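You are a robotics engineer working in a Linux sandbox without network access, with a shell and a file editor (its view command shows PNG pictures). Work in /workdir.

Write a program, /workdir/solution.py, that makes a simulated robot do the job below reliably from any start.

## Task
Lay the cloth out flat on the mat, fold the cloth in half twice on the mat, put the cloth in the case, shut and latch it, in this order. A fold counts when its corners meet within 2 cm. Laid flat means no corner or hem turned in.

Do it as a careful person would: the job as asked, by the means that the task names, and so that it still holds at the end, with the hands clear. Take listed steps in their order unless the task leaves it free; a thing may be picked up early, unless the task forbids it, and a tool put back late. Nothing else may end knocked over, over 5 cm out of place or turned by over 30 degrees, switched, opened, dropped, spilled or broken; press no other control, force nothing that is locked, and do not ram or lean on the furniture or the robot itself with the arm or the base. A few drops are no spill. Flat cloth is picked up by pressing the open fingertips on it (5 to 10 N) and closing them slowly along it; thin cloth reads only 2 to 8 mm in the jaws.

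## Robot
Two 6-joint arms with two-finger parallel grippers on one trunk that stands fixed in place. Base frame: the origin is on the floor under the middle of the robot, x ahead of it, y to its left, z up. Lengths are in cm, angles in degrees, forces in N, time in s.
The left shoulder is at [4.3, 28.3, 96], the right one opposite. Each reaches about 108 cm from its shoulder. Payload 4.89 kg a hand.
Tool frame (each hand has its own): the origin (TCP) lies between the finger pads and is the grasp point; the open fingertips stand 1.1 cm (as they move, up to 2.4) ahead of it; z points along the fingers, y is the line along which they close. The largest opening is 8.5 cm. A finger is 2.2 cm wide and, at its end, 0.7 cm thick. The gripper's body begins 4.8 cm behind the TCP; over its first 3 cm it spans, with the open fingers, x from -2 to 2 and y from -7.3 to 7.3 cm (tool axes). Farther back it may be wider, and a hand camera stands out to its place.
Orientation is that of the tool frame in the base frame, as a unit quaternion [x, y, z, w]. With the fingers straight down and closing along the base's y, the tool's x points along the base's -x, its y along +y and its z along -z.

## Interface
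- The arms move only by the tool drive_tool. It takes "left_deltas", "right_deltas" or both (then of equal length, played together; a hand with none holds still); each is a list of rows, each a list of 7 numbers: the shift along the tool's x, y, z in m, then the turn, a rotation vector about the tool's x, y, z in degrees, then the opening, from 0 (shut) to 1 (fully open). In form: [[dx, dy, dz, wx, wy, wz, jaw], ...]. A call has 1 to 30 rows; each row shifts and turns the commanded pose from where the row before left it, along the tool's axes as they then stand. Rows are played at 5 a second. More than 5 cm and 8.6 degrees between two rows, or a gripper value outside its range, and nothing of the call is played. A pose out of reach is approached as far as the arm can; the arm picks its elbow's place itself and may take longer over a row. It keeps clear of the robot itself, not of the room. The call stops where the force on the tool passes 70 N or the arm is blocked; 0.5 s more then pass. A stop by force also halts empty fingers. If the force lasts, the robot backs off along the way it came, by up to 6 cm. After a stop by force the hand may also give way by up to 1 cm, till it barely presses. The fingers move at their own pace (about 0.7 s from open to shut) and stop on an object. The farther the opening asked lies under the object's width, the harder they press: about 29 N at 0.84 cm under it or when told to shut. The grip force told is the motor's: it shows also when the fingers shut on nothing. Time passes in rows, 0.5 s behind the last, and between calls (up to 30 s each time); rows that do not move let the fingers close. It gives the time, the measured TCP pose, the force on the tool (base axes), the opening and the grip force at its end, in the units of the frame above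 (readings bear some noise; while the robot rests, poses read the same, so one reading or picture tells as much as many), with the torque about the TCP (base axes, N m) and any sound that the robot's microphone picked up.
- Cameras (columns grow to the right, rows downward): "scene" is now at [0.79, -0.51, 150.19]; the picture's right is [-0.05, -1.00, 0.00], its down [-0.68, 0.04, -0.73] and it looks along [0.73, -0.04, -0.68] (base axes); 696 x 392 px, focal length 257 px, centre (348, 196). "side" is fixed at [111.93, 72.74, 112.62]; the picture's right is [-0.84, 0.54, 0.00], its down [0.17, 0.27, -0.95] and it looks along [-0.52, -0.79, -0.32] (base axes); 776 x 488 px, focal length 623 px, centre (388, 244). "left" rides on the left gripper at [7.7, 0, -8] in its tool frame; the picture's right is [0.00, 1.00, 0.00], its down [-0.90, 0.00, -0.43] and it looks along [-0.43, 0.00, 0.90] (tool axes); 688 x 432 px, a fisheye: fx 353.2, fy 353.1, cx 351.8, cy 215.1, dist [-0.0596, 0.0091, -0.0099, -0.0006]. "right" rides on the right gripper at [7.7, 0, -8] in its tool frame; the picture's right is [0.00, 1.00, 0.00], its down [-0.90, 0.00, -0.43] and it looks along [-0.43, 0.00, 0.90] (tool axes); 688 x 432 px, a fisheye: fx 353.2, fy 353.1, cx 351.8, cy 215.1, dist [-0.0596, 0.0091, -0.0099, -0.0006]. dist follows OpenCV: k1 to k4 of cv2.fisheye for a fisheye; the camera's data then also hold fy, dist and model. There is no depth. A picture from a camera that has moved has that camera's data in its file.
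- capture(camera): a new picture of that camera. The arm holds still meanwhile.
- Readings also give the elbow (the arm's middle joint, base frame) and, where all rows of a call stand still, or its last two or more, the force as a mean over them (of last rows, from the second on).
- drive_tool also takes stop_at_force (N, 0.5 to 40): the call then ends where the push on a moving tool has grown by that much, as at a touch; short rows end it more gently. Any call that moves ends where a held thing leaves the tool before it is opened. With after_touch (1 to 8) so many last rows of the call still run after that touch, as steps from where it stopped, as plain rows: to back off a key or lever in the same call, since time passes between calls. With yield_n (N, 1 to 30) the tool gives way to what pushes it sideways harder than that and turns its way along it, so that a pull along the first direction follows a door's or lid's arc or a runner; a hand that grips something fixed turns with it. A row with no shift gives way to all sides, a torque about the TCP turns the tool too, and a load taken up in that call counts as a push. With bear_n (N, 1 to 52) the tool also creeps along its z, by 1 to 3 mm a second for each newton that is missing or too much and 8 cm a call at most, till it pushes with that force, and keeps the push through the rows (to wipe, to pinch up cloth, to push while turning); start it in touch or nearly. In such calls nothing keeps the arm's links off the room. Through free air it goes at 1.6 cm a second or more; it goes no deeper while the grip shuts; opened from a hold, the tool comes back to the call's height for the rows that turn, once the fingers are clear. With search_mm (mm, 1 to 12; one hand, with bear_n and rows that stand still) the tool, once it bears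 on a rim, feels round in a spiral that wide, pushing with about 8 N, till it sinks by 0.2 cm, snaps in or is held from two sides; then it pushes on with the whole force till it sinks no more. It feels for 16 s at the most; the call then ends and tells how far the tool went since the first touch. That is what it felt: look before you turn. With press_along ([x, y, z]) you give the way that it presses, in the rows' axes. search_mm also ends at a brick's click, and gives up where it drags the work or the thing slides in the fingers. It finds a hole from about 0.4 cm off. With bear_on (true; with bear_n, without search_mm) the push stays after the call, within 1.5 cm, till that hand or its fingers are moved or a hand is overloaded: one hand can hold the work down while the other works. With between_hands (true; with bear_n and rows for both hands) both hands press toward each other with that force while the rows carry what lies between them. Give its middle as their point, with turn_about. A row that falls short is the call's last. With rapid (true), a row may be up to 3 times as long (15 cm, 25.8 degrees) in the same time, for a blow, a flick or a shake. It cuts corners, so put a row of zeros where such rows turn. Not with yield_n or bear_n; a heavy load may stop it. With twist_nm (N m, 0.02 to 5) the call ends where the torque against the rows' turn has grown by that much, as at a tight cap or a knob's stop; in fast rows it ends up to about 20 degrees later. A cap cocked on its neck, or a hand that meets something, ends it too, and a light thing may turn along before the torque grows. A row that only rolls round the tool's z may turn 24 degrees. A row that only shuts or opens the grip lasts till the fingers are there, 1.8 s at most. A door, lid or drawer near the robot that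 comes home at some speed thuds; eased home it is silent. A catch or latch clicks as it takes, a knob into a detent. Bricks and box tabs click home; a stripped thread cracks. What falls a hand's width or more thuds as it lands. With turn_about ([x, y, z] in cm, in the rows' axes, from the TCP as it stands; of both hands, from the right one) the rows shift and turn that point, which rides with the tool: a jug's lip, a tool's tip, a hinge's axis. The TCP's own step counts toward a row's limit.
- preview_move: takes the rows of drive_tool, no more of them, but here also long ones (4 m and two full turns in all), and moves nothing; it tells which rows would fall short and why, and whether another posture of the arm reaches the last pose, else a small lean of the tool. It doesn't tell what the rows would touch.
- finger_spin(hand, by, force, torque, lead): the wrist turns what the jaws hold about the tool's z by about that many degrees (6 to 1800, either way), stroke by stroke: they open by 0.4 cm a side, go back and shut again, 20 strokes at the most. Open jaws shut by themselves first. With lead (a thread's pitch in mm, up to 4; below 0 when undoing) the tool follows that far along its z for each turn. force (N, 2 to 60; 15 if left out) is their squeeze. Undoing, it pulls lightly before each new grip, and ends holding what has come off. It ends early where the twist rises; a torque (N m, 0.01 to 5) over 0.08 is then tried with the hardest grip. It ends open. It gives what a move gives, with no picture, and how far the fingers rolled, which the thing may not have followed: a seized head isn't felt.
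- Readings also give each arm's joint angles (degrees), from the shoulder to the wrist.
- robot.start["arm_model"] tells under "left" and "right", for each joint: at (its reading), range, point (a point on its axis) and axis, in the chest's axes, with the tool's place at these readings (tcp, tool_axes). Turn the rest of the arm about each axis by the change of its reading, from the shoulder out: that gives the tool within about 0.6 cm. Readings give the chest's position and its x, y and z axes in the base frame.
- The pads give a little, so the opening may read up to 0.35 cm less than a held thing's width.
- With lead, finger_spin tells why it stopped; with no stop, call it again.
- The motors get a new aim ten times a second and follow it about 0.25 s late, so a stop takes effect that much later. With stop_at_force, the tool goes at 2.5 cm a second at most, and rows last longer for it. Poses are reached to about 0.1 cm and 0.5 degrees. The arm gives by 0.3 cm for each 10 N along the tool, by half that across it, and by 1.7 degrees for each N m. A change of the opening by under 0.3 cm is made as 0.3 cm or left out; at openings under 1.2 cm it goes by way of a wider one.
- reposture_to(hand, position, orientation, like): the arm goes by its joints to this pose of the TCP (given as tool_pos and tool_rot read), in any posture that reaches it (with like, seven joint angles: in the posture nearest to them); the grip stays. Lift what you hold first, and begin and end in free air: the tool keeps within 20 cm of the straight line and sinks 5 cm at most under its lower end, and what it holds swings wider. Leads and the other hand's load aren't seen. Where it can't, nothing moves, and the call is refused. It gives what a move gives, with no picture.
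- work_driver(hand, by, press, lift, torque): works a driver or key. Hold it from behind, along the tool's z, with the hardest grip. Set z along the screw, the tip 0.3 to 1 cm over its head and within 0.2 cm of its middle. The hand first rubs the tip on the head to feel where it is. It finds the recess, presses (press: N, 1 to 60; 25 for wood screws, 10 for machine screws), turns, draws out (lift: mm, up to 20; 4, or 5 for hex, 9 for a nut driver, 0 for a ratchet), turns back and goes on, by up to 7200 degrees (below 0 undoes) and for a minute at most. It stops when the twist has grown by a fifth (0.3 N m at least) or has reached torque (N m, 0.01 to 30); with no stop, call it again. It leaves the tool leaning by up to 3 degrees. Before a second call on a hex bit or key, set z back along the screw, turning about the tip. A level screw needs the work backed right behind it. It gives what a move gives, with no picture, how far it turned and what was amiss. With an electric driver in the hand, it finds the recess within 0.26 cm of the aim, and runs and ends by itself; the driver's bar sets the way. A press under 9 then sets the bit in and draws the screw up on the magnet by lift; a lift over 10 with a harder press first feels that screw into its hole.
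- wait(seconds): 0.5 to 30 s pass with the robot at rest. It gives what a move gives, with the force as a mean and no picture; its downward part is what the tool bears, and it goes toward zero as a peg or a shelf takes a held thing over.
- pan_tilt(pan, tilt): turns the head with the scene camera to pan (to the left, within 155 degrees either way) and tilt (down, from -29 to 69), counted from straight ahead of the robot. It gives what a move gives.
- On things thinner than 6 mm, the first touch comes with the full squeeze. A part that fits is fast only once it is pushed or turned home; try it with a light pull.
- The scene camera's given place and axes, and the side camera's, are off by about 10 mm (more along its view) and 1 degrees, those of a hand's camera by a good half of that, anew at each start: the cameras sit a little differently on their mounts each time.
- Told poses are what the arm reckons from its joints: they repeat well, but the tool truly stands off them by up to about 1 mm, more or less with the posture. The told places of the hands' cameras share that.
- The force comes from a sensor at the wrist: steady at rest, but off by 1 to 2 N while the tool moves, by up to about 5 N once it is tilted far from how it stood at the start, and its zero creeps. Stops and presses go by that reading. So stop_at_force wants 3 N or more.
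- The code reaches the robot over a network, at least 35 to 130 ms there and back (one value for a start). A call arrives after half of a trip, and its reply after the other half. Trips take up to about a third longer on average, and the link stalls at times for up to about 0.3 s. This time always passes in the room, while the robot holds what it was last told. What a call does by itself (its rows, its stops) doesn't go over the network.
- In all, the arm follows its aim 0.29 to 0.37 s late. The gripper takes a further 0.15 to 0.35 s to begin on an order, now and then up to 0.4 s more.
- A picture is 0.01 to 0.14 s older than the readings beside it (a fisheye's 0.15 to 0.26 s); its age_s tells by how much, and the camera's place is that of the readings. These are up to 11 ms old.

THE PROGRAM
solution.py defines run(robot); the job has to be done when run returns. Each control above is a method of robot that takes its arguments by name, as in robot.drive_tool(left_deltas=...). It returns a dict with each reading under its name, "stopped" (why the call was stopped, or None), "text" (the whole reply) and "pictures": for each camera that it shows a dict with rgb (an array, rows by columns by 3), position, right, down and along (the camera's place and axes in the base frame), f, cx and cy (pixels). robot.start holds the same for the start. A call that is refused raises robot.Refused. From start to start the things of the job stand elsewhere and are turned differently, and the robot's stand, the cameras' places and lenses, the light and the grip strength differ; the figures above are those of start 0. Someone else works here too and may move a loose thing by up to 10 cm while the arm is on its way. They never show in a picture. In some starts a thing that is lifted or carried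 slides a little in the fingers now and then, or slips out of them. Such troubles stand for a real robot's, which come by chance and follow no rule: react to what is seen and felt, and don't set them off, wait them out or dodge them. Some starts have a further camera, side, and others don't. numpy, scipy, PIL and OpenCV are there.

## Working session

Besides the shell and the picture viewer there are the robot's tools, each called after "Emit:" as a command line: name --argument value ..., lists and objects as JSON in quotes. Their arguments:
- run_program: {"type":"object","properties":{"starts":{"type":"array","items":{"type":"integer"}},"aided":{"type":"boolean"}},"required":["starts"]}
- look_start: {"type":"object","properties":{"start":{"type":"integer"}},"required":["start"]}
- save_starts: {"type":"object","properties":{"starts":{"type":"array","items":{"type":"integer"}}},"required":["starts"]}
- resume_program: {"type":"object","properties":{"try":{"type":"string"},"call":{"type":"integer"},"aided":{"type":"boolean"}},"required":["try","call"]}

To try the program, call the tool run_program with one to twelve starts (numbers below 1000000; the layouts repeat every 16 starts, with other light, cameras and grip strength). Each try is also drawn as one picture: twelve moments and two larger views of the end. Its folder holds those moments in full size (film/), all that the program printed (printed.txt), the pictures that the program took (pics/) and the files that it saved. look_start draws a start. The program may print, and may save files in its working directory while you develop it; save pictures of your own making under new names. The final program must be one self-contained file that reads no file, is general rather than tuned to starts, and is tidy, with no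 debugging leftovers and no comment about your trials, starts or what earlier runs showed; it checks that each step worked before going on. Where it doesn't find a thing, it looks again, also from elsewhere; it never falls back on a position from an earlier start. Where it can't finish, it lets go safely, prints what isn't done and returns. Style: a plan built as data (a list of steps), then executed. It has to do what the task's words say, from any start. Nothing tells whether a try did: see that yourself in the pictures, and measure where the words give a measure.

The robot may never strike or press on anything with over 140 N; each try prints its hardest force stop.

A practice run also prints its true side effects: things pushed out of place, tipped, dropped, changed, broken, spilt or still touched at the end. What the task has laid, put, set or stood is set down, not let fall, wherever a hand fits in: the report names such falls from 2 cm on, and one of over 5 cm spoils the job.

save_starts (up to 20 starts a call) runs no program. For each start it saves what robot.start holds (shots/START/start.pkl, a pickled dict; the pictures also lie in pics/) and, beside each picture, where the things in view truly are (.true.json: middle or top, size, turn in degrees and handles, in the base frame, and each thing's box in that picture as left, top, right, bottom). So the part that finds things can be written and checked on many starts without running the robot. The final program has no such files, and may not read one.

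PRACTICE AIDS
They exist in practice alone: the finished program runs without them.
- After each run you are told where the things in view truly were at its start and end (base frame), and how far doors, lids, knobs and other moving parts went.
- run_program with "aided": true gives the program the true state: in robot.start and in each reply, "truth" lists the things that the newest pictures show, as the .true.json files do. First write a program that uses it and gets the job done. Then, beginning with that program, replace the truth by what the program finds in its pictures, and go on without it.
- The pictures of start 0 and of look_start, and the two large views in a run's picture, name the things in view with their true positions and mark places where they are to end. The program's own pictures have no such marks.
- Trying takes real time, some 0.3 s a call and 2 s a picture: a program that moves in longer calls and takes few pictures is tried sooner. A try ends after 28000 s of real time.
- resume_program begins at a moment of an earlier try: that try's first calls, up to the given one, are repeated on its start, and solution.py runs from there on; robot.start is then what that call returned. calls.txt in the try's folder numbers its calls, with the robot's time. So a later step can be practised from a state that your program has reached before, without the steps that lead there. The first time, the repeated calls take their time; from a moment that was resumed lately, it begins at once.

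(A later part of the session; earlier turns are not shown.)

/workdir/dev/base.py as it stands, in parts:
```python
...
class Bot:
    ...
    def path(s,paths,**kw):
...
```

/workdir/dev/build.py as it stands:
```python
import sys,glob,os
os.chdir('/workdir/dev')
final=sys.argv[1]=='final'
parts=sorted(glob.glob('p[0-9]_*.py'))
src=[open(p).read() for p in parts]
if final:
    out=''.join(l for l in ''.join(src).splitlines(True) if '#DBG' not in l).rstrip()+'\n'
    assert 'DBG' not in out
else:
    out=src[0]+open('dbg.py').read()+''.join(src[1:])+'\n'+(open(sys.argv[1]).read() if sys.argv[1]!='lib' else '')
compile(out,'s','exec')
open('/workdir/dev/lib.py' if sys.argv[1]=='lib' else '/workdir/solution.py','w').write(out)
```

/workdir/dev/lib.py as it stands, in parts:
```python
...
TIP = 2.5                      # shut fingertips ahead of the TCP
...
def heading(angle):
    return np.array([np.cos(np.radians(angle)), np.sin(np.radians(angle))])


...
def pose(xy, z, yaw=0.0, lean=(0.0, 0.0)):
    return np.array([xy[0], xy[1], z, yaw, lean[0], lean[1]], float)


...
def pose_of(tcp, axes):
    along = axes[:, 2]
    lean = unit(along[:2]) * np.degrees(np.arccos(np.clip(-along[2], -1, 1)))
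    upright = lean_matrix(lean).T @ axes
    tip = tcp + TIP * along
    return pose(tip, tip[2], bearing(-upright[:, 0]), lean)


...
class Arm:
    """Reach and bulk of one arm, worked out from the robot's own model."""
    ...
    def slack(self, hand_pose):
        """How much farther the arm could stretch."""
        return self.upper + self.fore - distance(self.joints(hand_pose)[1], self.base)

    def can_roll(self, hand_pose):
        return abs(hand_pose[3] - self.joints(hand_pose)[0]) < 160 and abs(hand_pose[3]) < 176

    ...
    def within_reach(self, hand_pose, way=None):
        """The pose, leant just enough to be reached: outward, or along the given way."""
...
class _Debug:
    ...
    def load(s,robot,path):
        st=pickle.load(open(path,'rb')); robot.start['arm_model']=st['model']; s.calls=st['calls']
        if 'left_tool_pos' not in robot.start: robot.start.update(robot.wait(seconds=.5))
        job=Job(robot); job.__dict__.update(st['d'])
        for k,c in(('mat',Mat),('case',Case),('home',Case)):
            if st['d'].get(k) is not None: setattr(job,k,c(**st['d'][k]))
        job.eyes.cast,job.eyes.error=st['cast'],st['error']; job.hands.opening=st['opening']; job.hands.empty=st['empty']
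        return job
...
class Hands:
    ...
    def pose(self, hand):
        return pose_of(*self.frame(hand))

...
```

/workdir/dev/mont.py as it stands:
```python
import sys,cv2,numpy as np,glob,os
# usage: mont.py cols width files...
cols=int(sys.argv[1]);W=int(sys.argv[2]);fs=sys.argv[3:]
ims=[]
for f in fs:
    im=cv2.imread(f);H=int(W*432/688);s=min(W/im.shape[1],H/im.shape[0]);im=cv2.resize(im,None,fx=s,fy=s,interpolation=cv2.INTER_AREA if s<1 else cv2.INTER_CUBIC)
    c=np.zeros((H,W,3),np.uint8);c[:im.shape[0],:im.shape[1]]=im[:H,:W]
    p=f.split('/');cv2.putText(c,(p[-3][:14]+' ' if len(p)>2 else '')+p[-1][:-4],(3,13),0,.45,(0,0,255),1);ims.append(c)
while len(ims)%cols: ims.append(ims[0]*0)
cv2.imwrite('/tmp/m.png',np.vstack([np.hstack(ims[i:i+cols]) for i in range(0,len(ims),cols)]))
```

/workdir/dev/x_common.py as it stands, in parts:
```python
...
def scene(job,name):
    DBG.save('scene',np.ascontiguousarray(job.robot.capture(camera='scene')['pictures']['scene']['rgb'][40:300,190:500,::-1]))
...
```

```bash
cd /workdir/dev; cat p9_case.py; cat e39.py e35.py e31.py e30.py
```

```text
# ---------------------------------------------------------------- handling the case

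def check_case_in_place(job):
    """Make sure with one picture that the case still stands where it was last seen."""
    view = job.eyes.look("right")[0]
    rays = case_outline(view)
    share = np.mean(np.abs(case_misfit(job.case, [(view, rays)])) < 0.8) if len(rays) > 20 else 0.0
    DBG.log("in place?", round(share, 2), len(rays))  #DBG
    if share < 0.5:
        DBG.save("moved", view.picture["rgb"][:, :, ::-1])  #DBG
        raise Trouble("the case has been moved")


def carrying_route(job, goal):
    """Poses of the right hand, on a side wall, that take the case from its place to a goal."""
    case, arm = job.case, job.hands.arm["right"]
    turn = wrap(goal.yaw - case.yaw)
    options = []
    for turn in (turn, turn - np.copysign(360, turn)):
        shares = np.linspace(0, 1, 3 + int(abs(turn) / 15))
        cases = [replace(case, centre=case.centre + share * (goal.centre - case.centre), yaw=case.yaw + share * turn)
                 for share in shares]
        for wall in (-1, 1):
            for front, flip in ((-1.0, 180), (1.0, 0)):
                route = [pose(stage.place(front, wall * (CASE_HALF - 0.15)), case.z + 3.0,
                              wrap(case.yaw + flip) + share * turn) for stage, share in zip(cases, shares)]
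                if arm.can_follow(route):
                    room = min(arm.clearance(shifted(step, z=up), stage.lid_surface())
                               for step, stage in zip(route, cases) for up in (0, 6, 12))
                    options.append((min(room, 3) - abs(turn) / 200, room, route))
    DBG.log("carry options", [round(o[1], 1) for o in options])  #DBG
    if not options or max(option[1] for option in options) < 0:
        return None
    return max(options, key=lambda option: option[0])[2]


def move_case(job, goal):
    """Carry the open case by a side wall, just clear of the table, and set it down at the goal."""
    hands = job.hands
    for _ in range(4):
        if distance(job.case.centre, goal.centre) < 2.5 and abs(wrap(job.case.yaw - goal.yaw)) < 12:
            return
        halfway = replace(goal, yaw=job.case.yaw + wrap(goal.yaw - job.case.yaw) / 2)
        stage, route = next(((stage, route) for stage in (goal, halfway) if (route := carrying_route(job, stage))),
                            (None, None))
        if route is None:
            raise Trouble("the hand cannot take the case")
        job.travel({"right": shifted(route[0], z=9)}, {"right": 5.0})
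        check_case_in_place(job)
        hands.go({"right": shifted(route[0], z=4)}, openings={"right": 3.0})
        if hands.touch({"right": route[0]}, 5.0):
            raise Trouble("the fingers met the case's rim")
        hands.set_opening({"right": 0})
        hands.go({"right": shifted(route[0], z=0.9)}, 4)
        if hands.holds("right"):
            hands.go({"right": [shifted(step, z=0.9) for step in route[1:]]}, 10)
            hands.go({"right": route[-1]}, 3)
            job.case = replace(job.case, centre=stage.centre, yaw=stage.yaw)
        hands.set_opening({"right": 3.0})
        find_case(job)
    raise Trouble("the case did not get to its place")


def clear_mat(job):
    """Set the case aside, its lid turned away, so that the hands have room over the mat."""
    job.rest("left")
    find_case(job)
    job.home = job.home or job.case
    move_case(job, replace(job.case, centre=job.mat.place(-5, -45), yaw=job.mat.yaw + 90))


def return_case(job):
    """Put the case back where it stood."""
    job.rest("left")
    find_case(job, free_lid=True)
    move_case(job, job.home)


LID_GAP = 2.8                  # the jaws' opening round the lid


def lid_route(case, corner, swing, flip):
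    """Poses with the jaws loosely round a front corner of the lid, from open to nearly shut.

    The hand leans ever more toward the given side, so that the lid rests on the lower finger.
    """
    outward = heading(case.yaw + corner * swing)
    route = []
    for angle in np.linspace(case.lid - 3.5, 3, 12):
        lean = np.radians(np.clip(92 - angle, 0, 48))
        along = np.append(-np.sin(lean) * outward, -np.cos(lean))
        spot = case.on_lid(LID_LENGTH - 1.4, corner * (CASE_HALF - 1.4), 0, angle)
        normal = case.on_lid(0, 0, 1, angle) - case.on_lid(0, 0, 0, angle)
        closing = unit(normal - (normal @ along) * along)
        axes = np.column_stack([np.cross(flip * closing, along), flip * closing, along])
        route.append(pose_of(spot + closing * LID_GAP / 2 - TIP * along, axes))
    route = np.array(route)
    route[:, 3] = np.degrees(np.unwrap(np.radians(route[:, 3])))
    return [*route, shifted(route[-1], *(3.5 * outward))]


def shut_lid(job):
    """Tip the lid over and ease it down."""
    hands = job.hands
    find_case(job, free_lid=True)
    if job.case.lid > 70:
        routes = (lid_route(job.case, corner, swing, flip)
                  for swing in (0, 45, 90, 120) for corner in (-1, 1) for flip in (-1, 1))
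        route = next(filter(hands.arm["right"].can_follow, routes), None)
        if route is None:
            raise Trouble("the lid is out of reach")
        job.travel({"right": shifted(route[0], z=5)}, {"right": LID_GAP})
        check_case_in_place(job)
        if hands.touch({"right": route[0]}):
            raise Trouble("the fingers met the lid's edge")
        hands.go({"right": route[1:-2]}, 10)
        hands.go({"right": route[-2:]}, 3)
        DBG.log("lid sounds", hands.heard("thud"))  #DBG
        job.case = replace(job.case, lid=0.0)
        find_case(job, free_lid=True)
    if job.case.lid > 5:
        raise Trouble("the lid is not shut")
    job.case = replace(job.case, lid=0.0)


def latch_is_shut(job):
    """Whether, seen from above, the yellow latch lies flat against the case's front."""
    case = job.case
    point = case.place(LATCH_FRONT + 1)[:2]
    yaw = wrap(case.yaw - 90, 180)
    job.travel({"right": job.view_pose(point, 18, yaw)}, {"right": FULL_OPENING})
    view = job.eyes.look("right")[0]
    grid = Grid(point, 10, 0.1)
    yellow = grid.points[largest_patch(view.from_above(grid, case.z + LATCH_HEIGHT + 1) == YELLOW)]
    if len(yellow) < 50:
        raise Trouble("the latch is not where it was")
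    reach = np.percentile((yellow - case.centre) @ heading(case.yaw), 99)
    DBG.log("latch reach", round(reach, 2), DBG.truth.get("case latch", {}).get("now")); DBG.top("latch", grid, case.z + LATCH_HEIGHT + 1, [view])  #DBG
    return reach < LATCH_FRONT + LATCH_LENGTH / 2


def shut_latch(job):
    """Sweep the shut fingers up along the latch's tip until it clicks home."""
    hands, arm = job.hands, job.hands.arm["right"]
    if latch_is_shut(job):
        return
    case = job.case
    yaw = wrap(case.yaw, 180)
    start = arm.within_reach(pose(case.place(LATCH_FRONT + LATCH_LENGTH + 2.4), case.z + 0.9, yaw), heading(yaw))
    start[:2] += 2 * np.radians(start[4:])
    inward = -heading(case.yaw)
    job.travel({"right": shifted(start, *-inward, z=8)}, {"right": 0})
    check_case_in_place(job)
    hands.go({"right": [shifted(start, *-inward), start]}, 6)
    hands.trace({"right": [shifted(start, *(3.8 * inward), z=3.9)]}, 2)
    DBG.log("click", hands.heard("click"))  #DBG
    hands.go({"right": shifted(start, z=7)}, 8)
    find_case(job)
    if not latch_is_shut(job):
        raise Trouble("the latch did not take")


# ---------------------------------------------------------------- the plan

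def withdraw(job):
    job.rest(*HANDS)


PLAN = [
    ("find the mat", survey_mat),
    ("make room on the mat", clear_mat),
    ("lay the cloth out flat", spread_cloth),
    ("fold the cloth once", fold_first),
    ("fold the cloth again", fold_second),
    ("put the cloth in the case", stow_cloth),
    ("put the case back", return_case),
    ("shut the lid", shut_lid),
    ("latch the lid", shut_latch),
    ("bring the hands clear", withdraw),
]
MOST_SETBACKS = 12


def release_safely(job):
    """Lower whatever is still held, let go and lift the hands clear."""
    hands = job.hands
    held = [hand for hand in HANDS if hands.holds(hand)]
    if held and min(hands.pose(hand)[2] for hand in held) > job.mat.z + 8:
        job.rest(*set(HANDS) - set(held))
        shift = job.mat.place(-4, 0) - np.mean([hands.pose(hand)[:2] for hand in held], axis=0)
        job.travel({hand: shifted(at_height(hands.pose(hand), job.mat.z + 8), *shift) for hand in held})
    if held:
        hands.touch({hand: at_height(hands.pose(hand), job.mat.z + 2.5) for hand in held}, 6.0)
    hands.set_opening({hand: max(hands.opening[hand], 3.0) for hand in HANDS})
    job.rise(*HANDS)


def execute(job, index=0):
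    """Work through the plan; after a setback, go on from the step that mends it."""
    actions = [action for _, action in PLAN]
    setbacks = 0
    while index < len(PLAN):
        name, action = PLAN[index]
        DBG.state(job, str(index)); DBG.log("STEP", name)  #DBG
        if DBG.stop(index): return  #DBG
        try:
            action(job)
            index += 1
        except (Trouble, job.robot.Refused) as trouble:
            print(f"Setback in '{name}': {trouble}.")
            DBG.log("TROUBLE", trouble)  #DBG
            setbacks += 1
            if isinstance(trouble, Rumpled):
                index = actions.index(spread_cloth)
            try:
                release_safely(job)
            except (Trouble, job.robot.Refused) as further:
                print(f"While letting go: {further}.")
            if setbacks > MOST_SETBACKS:
                print("Not done: " + "; ".join(name for name, _ in PLAN[index:]) + ".")
                return
            if DBG.give_up(setbacks): return  #DBG
    print("The cloth is folded and in the case, which is shut and latched.")


def run(robot):
    robot = DBG.wrap(robot)  #DBG
    execute(Job(robot))


def jaw_pose(tip, way, lean, opening, yaw):
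    """The leaning hand's pose with the inner edge of its lower fingertip at a point."""
    c, s = heading(lean)
    along, up = np.append(s * way, -c), np.append(c * way, s)
    place = tip + opening / 2 * up + tip_retreat(opening) * along
    return pose(place, place[2], yaw, lean * way)

def run(robot):
    job=DBG.load(DBG.wrap(robot),'/workdir/runs/036_start9/state_3_472.pkl'); DBG.calls=516; hands=job.hands; hands.opening={'left':8.5,'right':8.5}; mat=job.mat
    K=np.array([65.2,11.3]); u=heading(-85); v=heading(5); K2=np.array([67.5,-15.5])
    M,H='left','right'
    def snap(n):
        DBG.photo(job,M); DBG.photo(job); DBG.cloth(n); DBG.log(n,[hands.width(h) for h in HANDS])
    hands.go({M:jaw_pose(np.append(K+6*v-7*u,mat.z+8),u,45,5,5)},openings={M:5})
    edge=K+14.0*v+6*u
    g=Grip(job,H,edge-3.0*v,-v,3.9,2,90)
    hands.go({H:shifted(g.stance(g.width),z=6)})
    close_grips(job,{H:g})
    top=pose(g.point-0.8*v,mat.z+4.5,g.yaw,-25*u)
    hands.go({H:top,M:jaw_pose(np.append(K+7.5*v-2*u,mat.z+.8),u,45,5,5)},10)
    snap('lifted')
    hands.go({M:jaw_pose(np.append(K+7.5*v+2.2*u,mat.z+.7),u,45,5,5)},6)
    snap('in')
    tip=np.append(K+5*v+2.2*u,mat.z+.7)
    hands.go({M:jaw_pose(tip,u,45,5,5),H:pose(g.point-.2*v,mat.z+2,g.yaw,-25*u)},5)
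    snap('slid')
    ws=[4,3,2,1,0,0,0]
    hands.play({M:[jaw_pose(tip,u,45,w,5) for w in [5,*ws[:-1]]]},{M:ws})
    snap('shut')
    hands.set_opening({H:2.5}); hands.go({H:[shifted(hands.pose(H),*(2*u),z=5),shifted(hands.pose(H),*(12*u),z=15),job.rest_pose(H)]})
    snap('free')
    goal=K2+5*v-2.6*u
    stations = ((0.04, 4, -0.7), (0.25, 8.5, -.2), (0.52, 9.5, 0.3), (0.76, 6.5, 0.7), (0.94, 3.5, 0.96), (1, 1.5, 1))
    route=[hands.arm[M].within_reach(pose(tip[:2]+a*(goal-tip[:2]),mat.z+z,5,-l*35*u),v) for a,z,l in stations]
    print(np.array(route))
    hands.go({M:route},7)
    snap('over')
    slip_off(job,u,M)
    snap('laid')
    shape=look_at_cloth(job,K2-7*u+7*v); lies_folded(job,shape,2)


def pick():
    for i in range(99):
        try: os.close(os.open('/tmp/lock%d'%i,os.O_CREAT|os.O_EXCL)); return i
        except FileExistsError: pass
def run(robot):
    global STEPWISE
    STEPWISE=[True,False][pick()]
    job=DBG.load(DBG.wrap(robot),'/workdir/runs/036_start9/state_3_472.pkl'); DBG.most=1; DBG.calls=508; DBG.stop_at=5
    execute(job,4)


def run(robot):
    job=DBG.load(DBG.wrap(robot),'/workdir/runs/036_start9/state_3_472.pkl'); DBG.most=1
    execute(job,3)
def run(robot):
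    job=DBG.load(DBG.wrap(robot),'/workdir/runs/010_start9/state_survey.pkl'); job.hands.opening=dict.fromkeys(HANDS,8.5); job.side=27.; DBG.calls=404; DBG.most=2
    DBG.stop_at=2; execute(job,1)
    k=np.array(DBG.truth['cloth']['own_corners'])[:,:2]; look_at_cloth(job,k.mean(0))
    lay_by_hem(job,hem_edges(np.array([61.9,12.3]),np.array([61.5,-15.])))
    job.shape=look_at_cloth(job,job.mat.place(-3,0))
    DBG.stop_at=99; execute(job,2)
```

```bash
cd /workdir; ls runs/061_start9 runs/061_start9/pics | head -80; cut -c1-260 runs/061_start9/log.txt; cat runs/061_start9/printed.txt | head -30; tail -35 runs/061_start9/calls.txt | cut -c1-150
```

```text
runs/061_start9:
calls.txt
d001_photo.jpg
d002_photo.jpg
d003_photo.jpg
d004_photo.jpg
d005_photo.jpg
d006_photo.jpg
d007_photo.jpg
d008_photo.jpg
d009_photo.jpg
d010_photo.jpg
d011_photo.jpg
d012_photo.jpg
d013_photo.jpg
d014_photo.jpg
film
film.png
log.txt
pics
printed.txt
solution.py

runs/061_start9/pics:
585_right.json
585_right.png
593_left.json
593_left.png
594_side.json
594_side.png
596_left.json
596_left.png
597_side.json
597_side.png
599_left.json
599_left.png
600_side.json
600_side.png
602_left.json
602_left.png
603_side.json
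603_side.png
606_left.json
606_left.png
607_side.json
607_side.png
609_left.json
609_left.png
610_side.json
610_side.png
613_left.json
613_left.png
614_side.json
614_side.png
[517 905s]   drive  l [ 70.6  16.8  83.7   5.6   4.1 -44.8] w5.00 F[-1.5 -0.1 -0.3] | r [ 71.6 -13.8 110.2  -0.   -0.2   0. ] w8.53 F[-0.5  0.6 -0.3]  
[518 909s]   drive  l [ 70.6  16.8  83.7   5.6   3.9 -44.8] w5.00 F[-1.4  0.2 -0.3] | r [78.6  6.6 80.1 95.  -2.  -0.3] w8.53 F[-0.5  0.5  0.2]  
[519 911s]   drive  l [ 70.6  16.8  83.7   5.6   3.9 -44.8] w5.00 F[-0.9  0.1  0. ] | r [78.7  6.4 74.7 94.9 -1.6  0.1] w3.92 F[-0.4  0.8  0. ]  
[520 913s]   drive {'bear_n': 20, 'bear_on': True} l [ 70.6  16.8  83.7   5.6   3.9 -44.8] w5.00 F[-0.9  0.1 -0. ] | r [78.7  6.5 74.  94.9 -1.6  0.1] w4.00 F[-1.9 -0.8 15.1]  
[520 913s]   landed [(np.float64(0.01), [-0.27, 0.2, 0.03])]
[521 916s]   drive {'bear_n': 20, 'bear_on': True} l [ 70.6  16.8  83.7   5.6   3.9 -44.8] w5.00 F[-1.   0.  -0.3] | r [77.3  6.3 74.2 95.1 -3.  -0.1] w0.20 F[11.1  1.6 18.6]  
[522 918s]   drive  l [ 70.6  16.8  83.7   5.6   3.9 -44.8] w5.00 F[-1.   0.  -0.3] | r [76.6  6.3 74.5 95.1 -4.1 -0.1] w0.16 F[0.1 0.9 0.3]  
[522 918s] GRIP [('right', 2, 3.9, array([76.7,  6.3]), 0.16, True)]
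[523 920s]   drive  l [ 72.8  11.8  76.5   4.8   3.9 -44.8] w5.00 F[-0.1  0.3 -0.4] | r [75.9  6.2 78.6 95.1 -2.3 24.7] w0.16 F[ 2.6 -1.6 -0.8]  
[524 920s]   saved d001_photo
[525 920s]   saved d002_photo
[525 920s] TRUE cloth lifted [[68.6, -15.7, 74.3], [67.4, -15.2, 74.7], [65.5, 11.3, 75.5], [65.7, 11.1, 75.2]] top 80.9 d01,12,23,30,02,13=[ 1.4 26.6  0.4 27.  27.2 26.4] open 0.44
[525 920s] lifted [5.0, 0.16]
[526 922s]   drive  l [ 73.    7.8  76.3   4.8   3.9 -44.8] w5.00 F[-0.3  0.3 -0.4] | r [75.9  6.2 78.6 95.1 -2.3 24.8] w0.16 F[ 2.7 -2.1 -1. ]  
[527 922s]   saved d003_photo
[528 922s]   saved d004_photo
[528 922s] TRUE cloth in [[68.6, -15.7, 74.3], [67.4, -15.2, 74.7], [65.6, 11.4, 75.4], [65.8, 11.2, 75.1]] top 81.2 d01,12,23,30,02,13=[ 1.4 26.7  0.4 27.1 27.3 26.5] open 0.44
[528 922s] in [5.0, 0.16]
[529 924s]   drive  l [ 70.5   7.5  76.3   4.8   3.9 -44.8] w5.00 F[-0.5  0.2 -0.2] | r [76.5  6.3 76.1 95.1 -2.3 24.8] w0.16 F[ 2.8 -1.6  0.1]  
[530 924s]   saved d005_photo
[531 924s]   saved d006_photo
[531 924s] TRUE cloth slid [[68.6, -15.7, 74.3], [67.5, -15.2, 74.7], [64.4, 10.6, 75.6], [65.0, 10.7, 75.2]] top 79.9 d01,12,23,30,02,13=[ 1.3 26.   0.7 26.7 26.7 26. ] open 0.46
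[531 924s] slid [5.0, 0.16]
[532 926s]   drive  l [ 70.5   9.5  74.9   5.1   4.2 -45.1] w0.24 F[ 0.5 -2.4  1.4] | r [76.5  6.3 76.1 95.1 -2.3 24.8] w0.16 F[ 1.4 -0.4 -0.3]  
[533 926s]   saved d007_photo
[534 926s]   saved d008_photo
[534 926s] TRUE cloth shut [[68.6, -15.7, 74.3], [67.5, -15.2, 74.6], [64.1, 10.7, 75.5], [65.0, 10.9, 75.0]] top 79.6 d01,12,23,30,02,13=[ 1.2 26.1  1.  26.9 26.8 26.2] open 0.46
[534 926s] shut [0.24, 0.16]
[535 927s]   drive  l [ 70.4   9.5  74.9   5.2   4.3 -45.1] w0.24 F[ 0.  -1.8  1.2] | r [76.5  6.3 76.1 94.8 -1.9 24.8] w2.48 F[ 2.2 -1.7 -0.1]  
[536 933s]   drive  l [ 70.4   9.5  74.9   5.1   4.1 -45.1] w0.24 F[ 0.2 -0.9  0.6] | r [ 52.1 -36.1 109.2   0.2   0.3   0.2] w2.48 F[ 0.   0.4 -0.5]  
[537 933s]   saved d009_photo
[538 933s]   saved d010_photo
[538 933s] TRUE cloth free [[68.6, -15.7, 74.3], [67.5, -15.1, 74.6], [64.1, 10.7, 75.5], [64.9, 11.0, 75.0]] top 78.6 d01,12,23,30,02,13=[ 1.3 26.   1.  27.  26.8 26.2] open 0.49
[538 933s] free [0.24, 2.48]
[539 939s]   drive  l [ 72.2 -12.5  75.6   4.9  21.6  37.3] w0.24 F[1.3 1.  2.7] | r [ 52.2 -36.1 109.2   0.3   0.2   0.1] w2.48 F[-0.4  0.4  0. ]  
[540 939s]   saved d011_photo
[541 939s]   saved d012_photo
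[541 939s] TRUE cloth over [[68.6, -15.7, 74.3], [67.8, -15.3, 74.3], [67.1, -15.4, 74.3], [67.4, -14.1, 74.5]] top 79.6 d01,12,23,30,02,13=[0.9 0.7 1.3 2.  1.5 1.3] open 0.26
[541 939s] over [0.24, 2.48]
[542 941s]   drive  l [ 72.2 -12.5  75.6   4.9  21.6  37.3] w1.64 F[1.3 0.2 2. ] | r [ 52.2 -36.1 109.2   0.3   0.2   0.1] w2.48 F[-0.4  0.4 -0.1]  
[543 943s]   drive  l [ 72.7 -17.4  80.6   4.8  29.   30.6] w1.64 F[ 1.3 -0.1  1. ] | r [ 52.2 -36.1 109.2   0.3   0.2   0.1] w2.48 F[-0.6  0.5  0. ]  
[544 943s]   saved d013_photo
[545 943s]   saved d014_photo
[545 943s] TRUE cloth laid [[68.6, -15.7, 74.3], [67.8, -15.3, 74.3], [67.1, -15.5, 74.3], [66.8, -14.4, 74.3]] top 76.3 d01,12,23,30,02,13=[0.9 0.7 1.1 2.2 1.5 1.3] open 0.27
[545 943s] laid [1.64, 2.48]
[546 945s]   drive  l [ 72.7 -17.4  87.5   5.2  31.6  28.3] w8.53 F[-0.3  0.1  2.8] | r [ 52.1 -36.1 109.2   0.3   0.2   0.1] w8.53 F[-0.1  0.9 -0.6] stopped in row 5 (left hand): the arm was blocked (arm near the other arm); the commanded  ['left hand out of 
[[ 70.45   8.66  78.14   5.     2.14 -24.41]
 [ 70.84   4.04  82.64   5.     0.61  -6.97]
 [ 71.35  -1.91  83.64   5.    -0.92  10.46]
 [ 71.8   -7.19  80.64   5.    -0.14  24.58]
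 [ 72.14 -11.15  77.64   5.    17.    35.22]
 [ 72.25 -12.47  75.64   5.    21.85  37.05]]
Traceback (most recent call last):
  File "solution.py", line 1666, in run
    shape=look_at_cloth(job,K2-7*u+7*v); lies_folded(job,shape,2)
  File "solution.py", line 894, in look_at_cloth
    job.travel({hand: job.view_pose(spots[hand][turn], 36) for hand in hands}, dict.fromkeys(hands, FULL_OPENING))
    ~~~~~~~~~~^^^^^^^^^^^^^^^^^^^^^^^^^^^^^^^^^^^^^^^^^^^^^^^^^^^^^^^^^^^^^^^^^^^^^^^^^^^^^^^^^^^^^^^^^^^^^^^^^^^^
  File "solution.py", line 694, in travel
    self.hands.go(routes, openings=openings)
    ~~~~~~~~~~~~~^^^^^^^^^^^^^^^^^^^^^^^^^^^
  File "solution.py", line 330, in go
    raise Trouble(f"the {hand} hand did not get through ({stopped or 'fell short'})")
<run_path>.Trouble: the left hand did not get through (stopped in row 5 (left hand): the arm was blocked (arm near the other arm); the commanded pose is now the measured one)
512 897.9 s capture
513 900.9 s drive_tool
514 902.0 s wait
515 902.0 s capture
516 902.1 s capture
517 904.9 s drive_tool
518 908.8 s drive_tool
519 910.6 s drive_tool
520 913.0 s drive_tool
521 916.3 s drive_tool
522 917.5 s drive_tool
523 919.6 s drive_tool
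524 919.7 s capture
525 919.8 s capture
526 921.7 s drive_tool
527 921.8 s capture
528 921.9 s capture
529 923.6 s drive_tool
530 923.7 s capture
531 923.8 s capture
532 925.9 s drive_tool
533 926.0 s capture
534 926.1 s capture
535 927.4 s drive_tool
536 933.4 s drive_tool
537 933.5 s capture
538 933.5 s capture
539 939.1 s drive_tool
540 939.2 s capture
541 939.2 s capture
542 940.6 s drive_tool
543 943.1 s drive_tool
544 943.2 s capture
545 943.3 s capture
546 944.8 s drive_tool
```

```bash
cd /workdir; python3 dev/mont.py 4 450 runs/061_start9/d0*_photo.jpg
```

```text
(no output)
```

View /tmp/m.png

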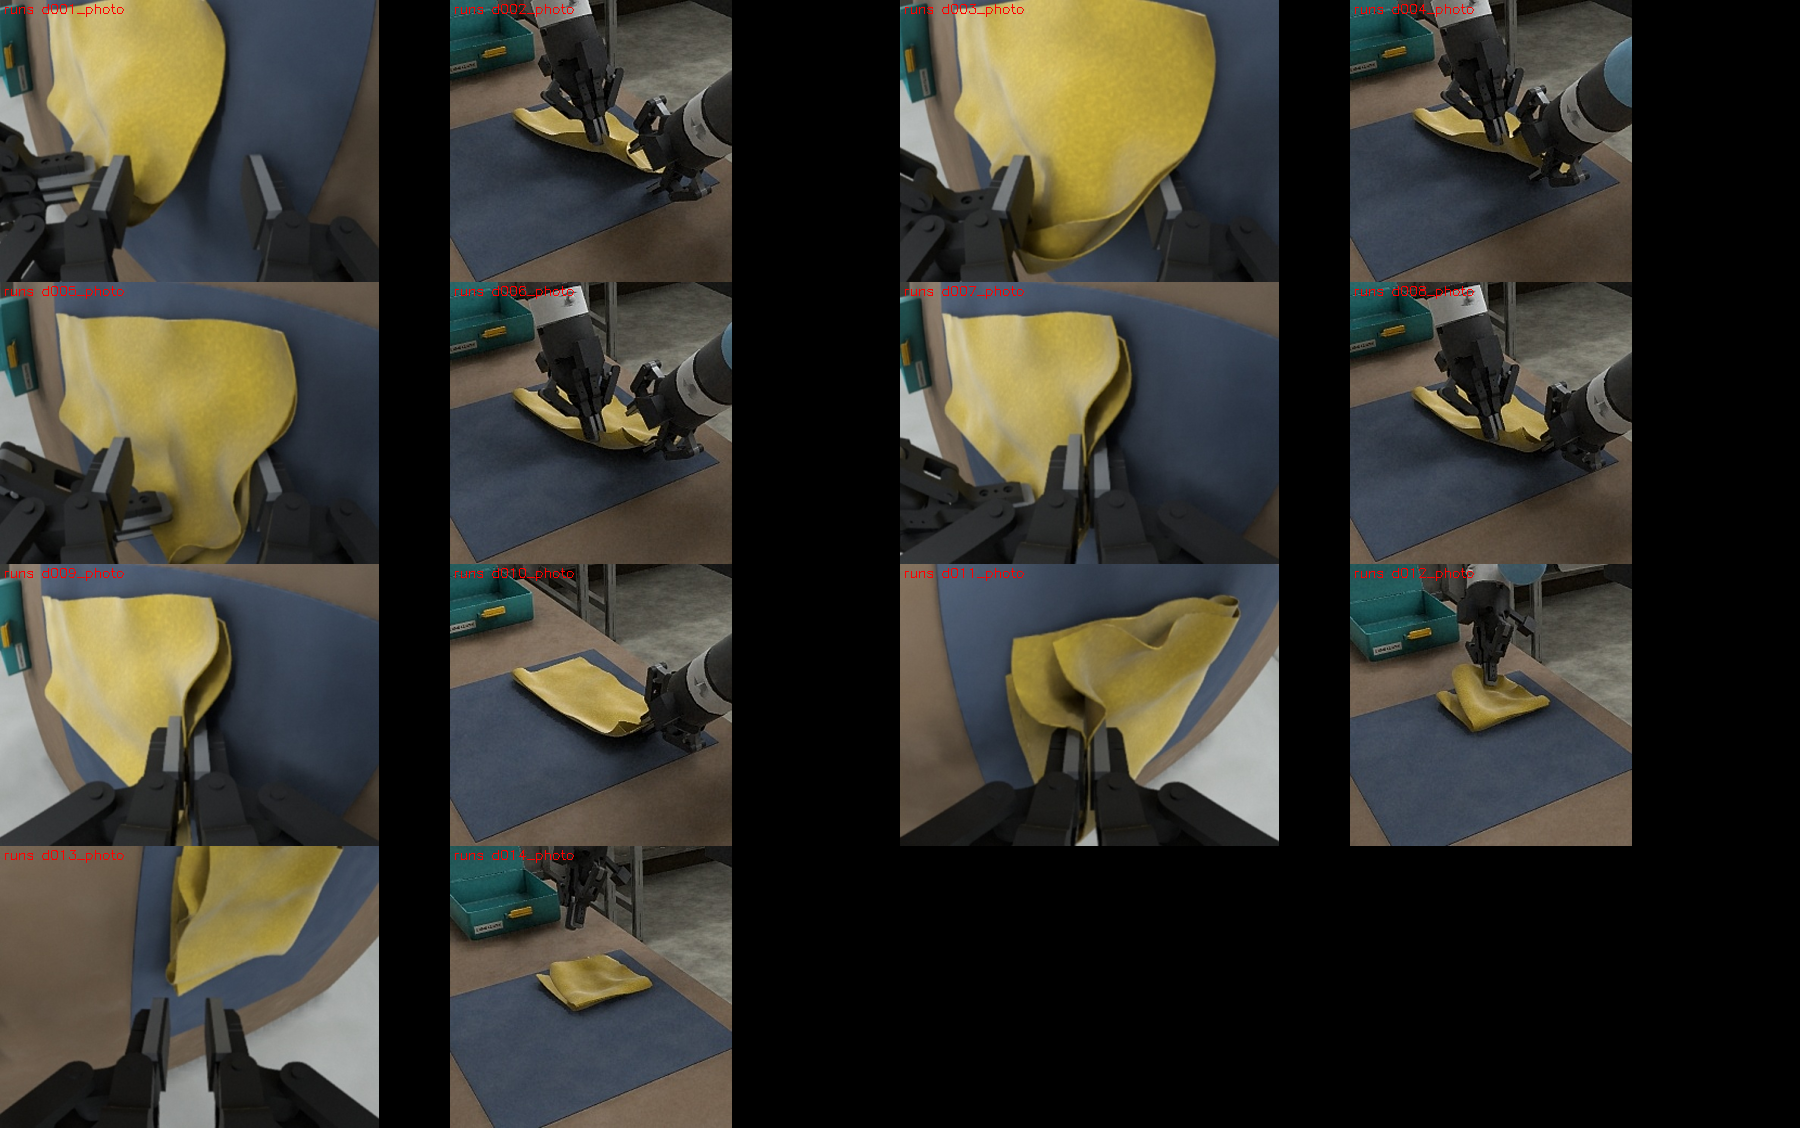

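```bash
cd /workdir/dev; python3 build.py lib; cat > /tmp/r.py <<'E'
import sys,pickle; sys.path.insert(0,'/workdir/dev')
from lib import *
st=pickle.load(open('/workdir/shots/9/start.pkl','rb'))
arm=Arm('left',st)
def fr(tip,u,v,lean,sl):
    c,s=heading(lean); d=np.append(s*u,-c); v3=np.append(v,0); c,s=heading(sl)
    z=c*d+s*v3; x=s*d-c*v3
    return pose_of(tip-TIP*z,np.column_stack([x,np.cross(z,x),z]))
u=np.array([0,-1.]); v=np.array([1.,0])
for x in (70.5,75.5):
  for lean in (45,35,25):
    print(x,lean,[(y,next((sl for sl in range(0,70) if arm.slack(fr(np.array([x,y,75.7]),u,v,-lean,sl))>2),None)) for y in (-11,-8,-4,0,4,8,12)])
print('helper right')
arm=Arm('right',st)
for x in (76.5,81.5):
  for y in (7,10,17,20):
    p=pose((x,y),74.2,90); print(x,y,arm.within_reach(p,heading(90))[4:], arm.can_roll(p))
import json,glob
for s in range(16):
    t=json.load(open(glob.glob(f'/workdir/shots/{s}/pics/*scene.true.json')[0])); 
    t=t if isinstance(t,list) else t.get('things',t)
    print(s,[ (k.get('centre'),k.get('turn')) for k in t if k['name']=='mat'] or t)
E
python3 /tmp/r.py | cut -c1-250
```

```text
70.5 45 [(-11, 19), (-8, 14), (-4, 6), (0, 0), (4, 0), (8, 0), (12, 0)]
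70.5 35 [(-11, 12), (-8, 6), (-4, 0), (0, 0), (4, 0), (8, 0), (12, 0)]
70.5 25 [(-11, 3), (-8, 0), (-4, 0), (0, 0), (4, 0), (8, 0), (12, 0)]
75.5 45 [(-11, 27), (-8, 21), (-4, 14), (0, 7), (4, 1), (8, 0), (12, 0)]
75.5 35 [(-11, 20), (-8, 14), (-4, 7), (0, 1), (4, 0), (8, 0), (12, 0)]
75.5 25 [(-11, 12), (-8, 7), (-4, 0), (0, 0), (4, 0), (8, 0), (12, 0)]
helper right
76.5 7 [0. 0.] True
76.5 10 [0. 0.] True
76.5 17 [0. 5.] True
76.5 20 [ 0. 12.] True
81.5 7 [0. 0.] True
81.5 10 [0. 5.] True
81.5 17 [ 0. 20.] True
81.5 20 [ 0. 28.] True
0 [(None, None)]
1 [(None, None)]
2 [(None, None)]
3 [(None, None)]
4 [(None, None)]
5 [(None, None)]
6 [(None, None)]
7 [(None, None)]
8 [(None, None)]
9 [(None, None)]
10 [(None, None)]
11 [(None, None)]
12 [(None, None)]
13 [(None, None)]
14 [(None, None)]
15 [(None, None)]
```

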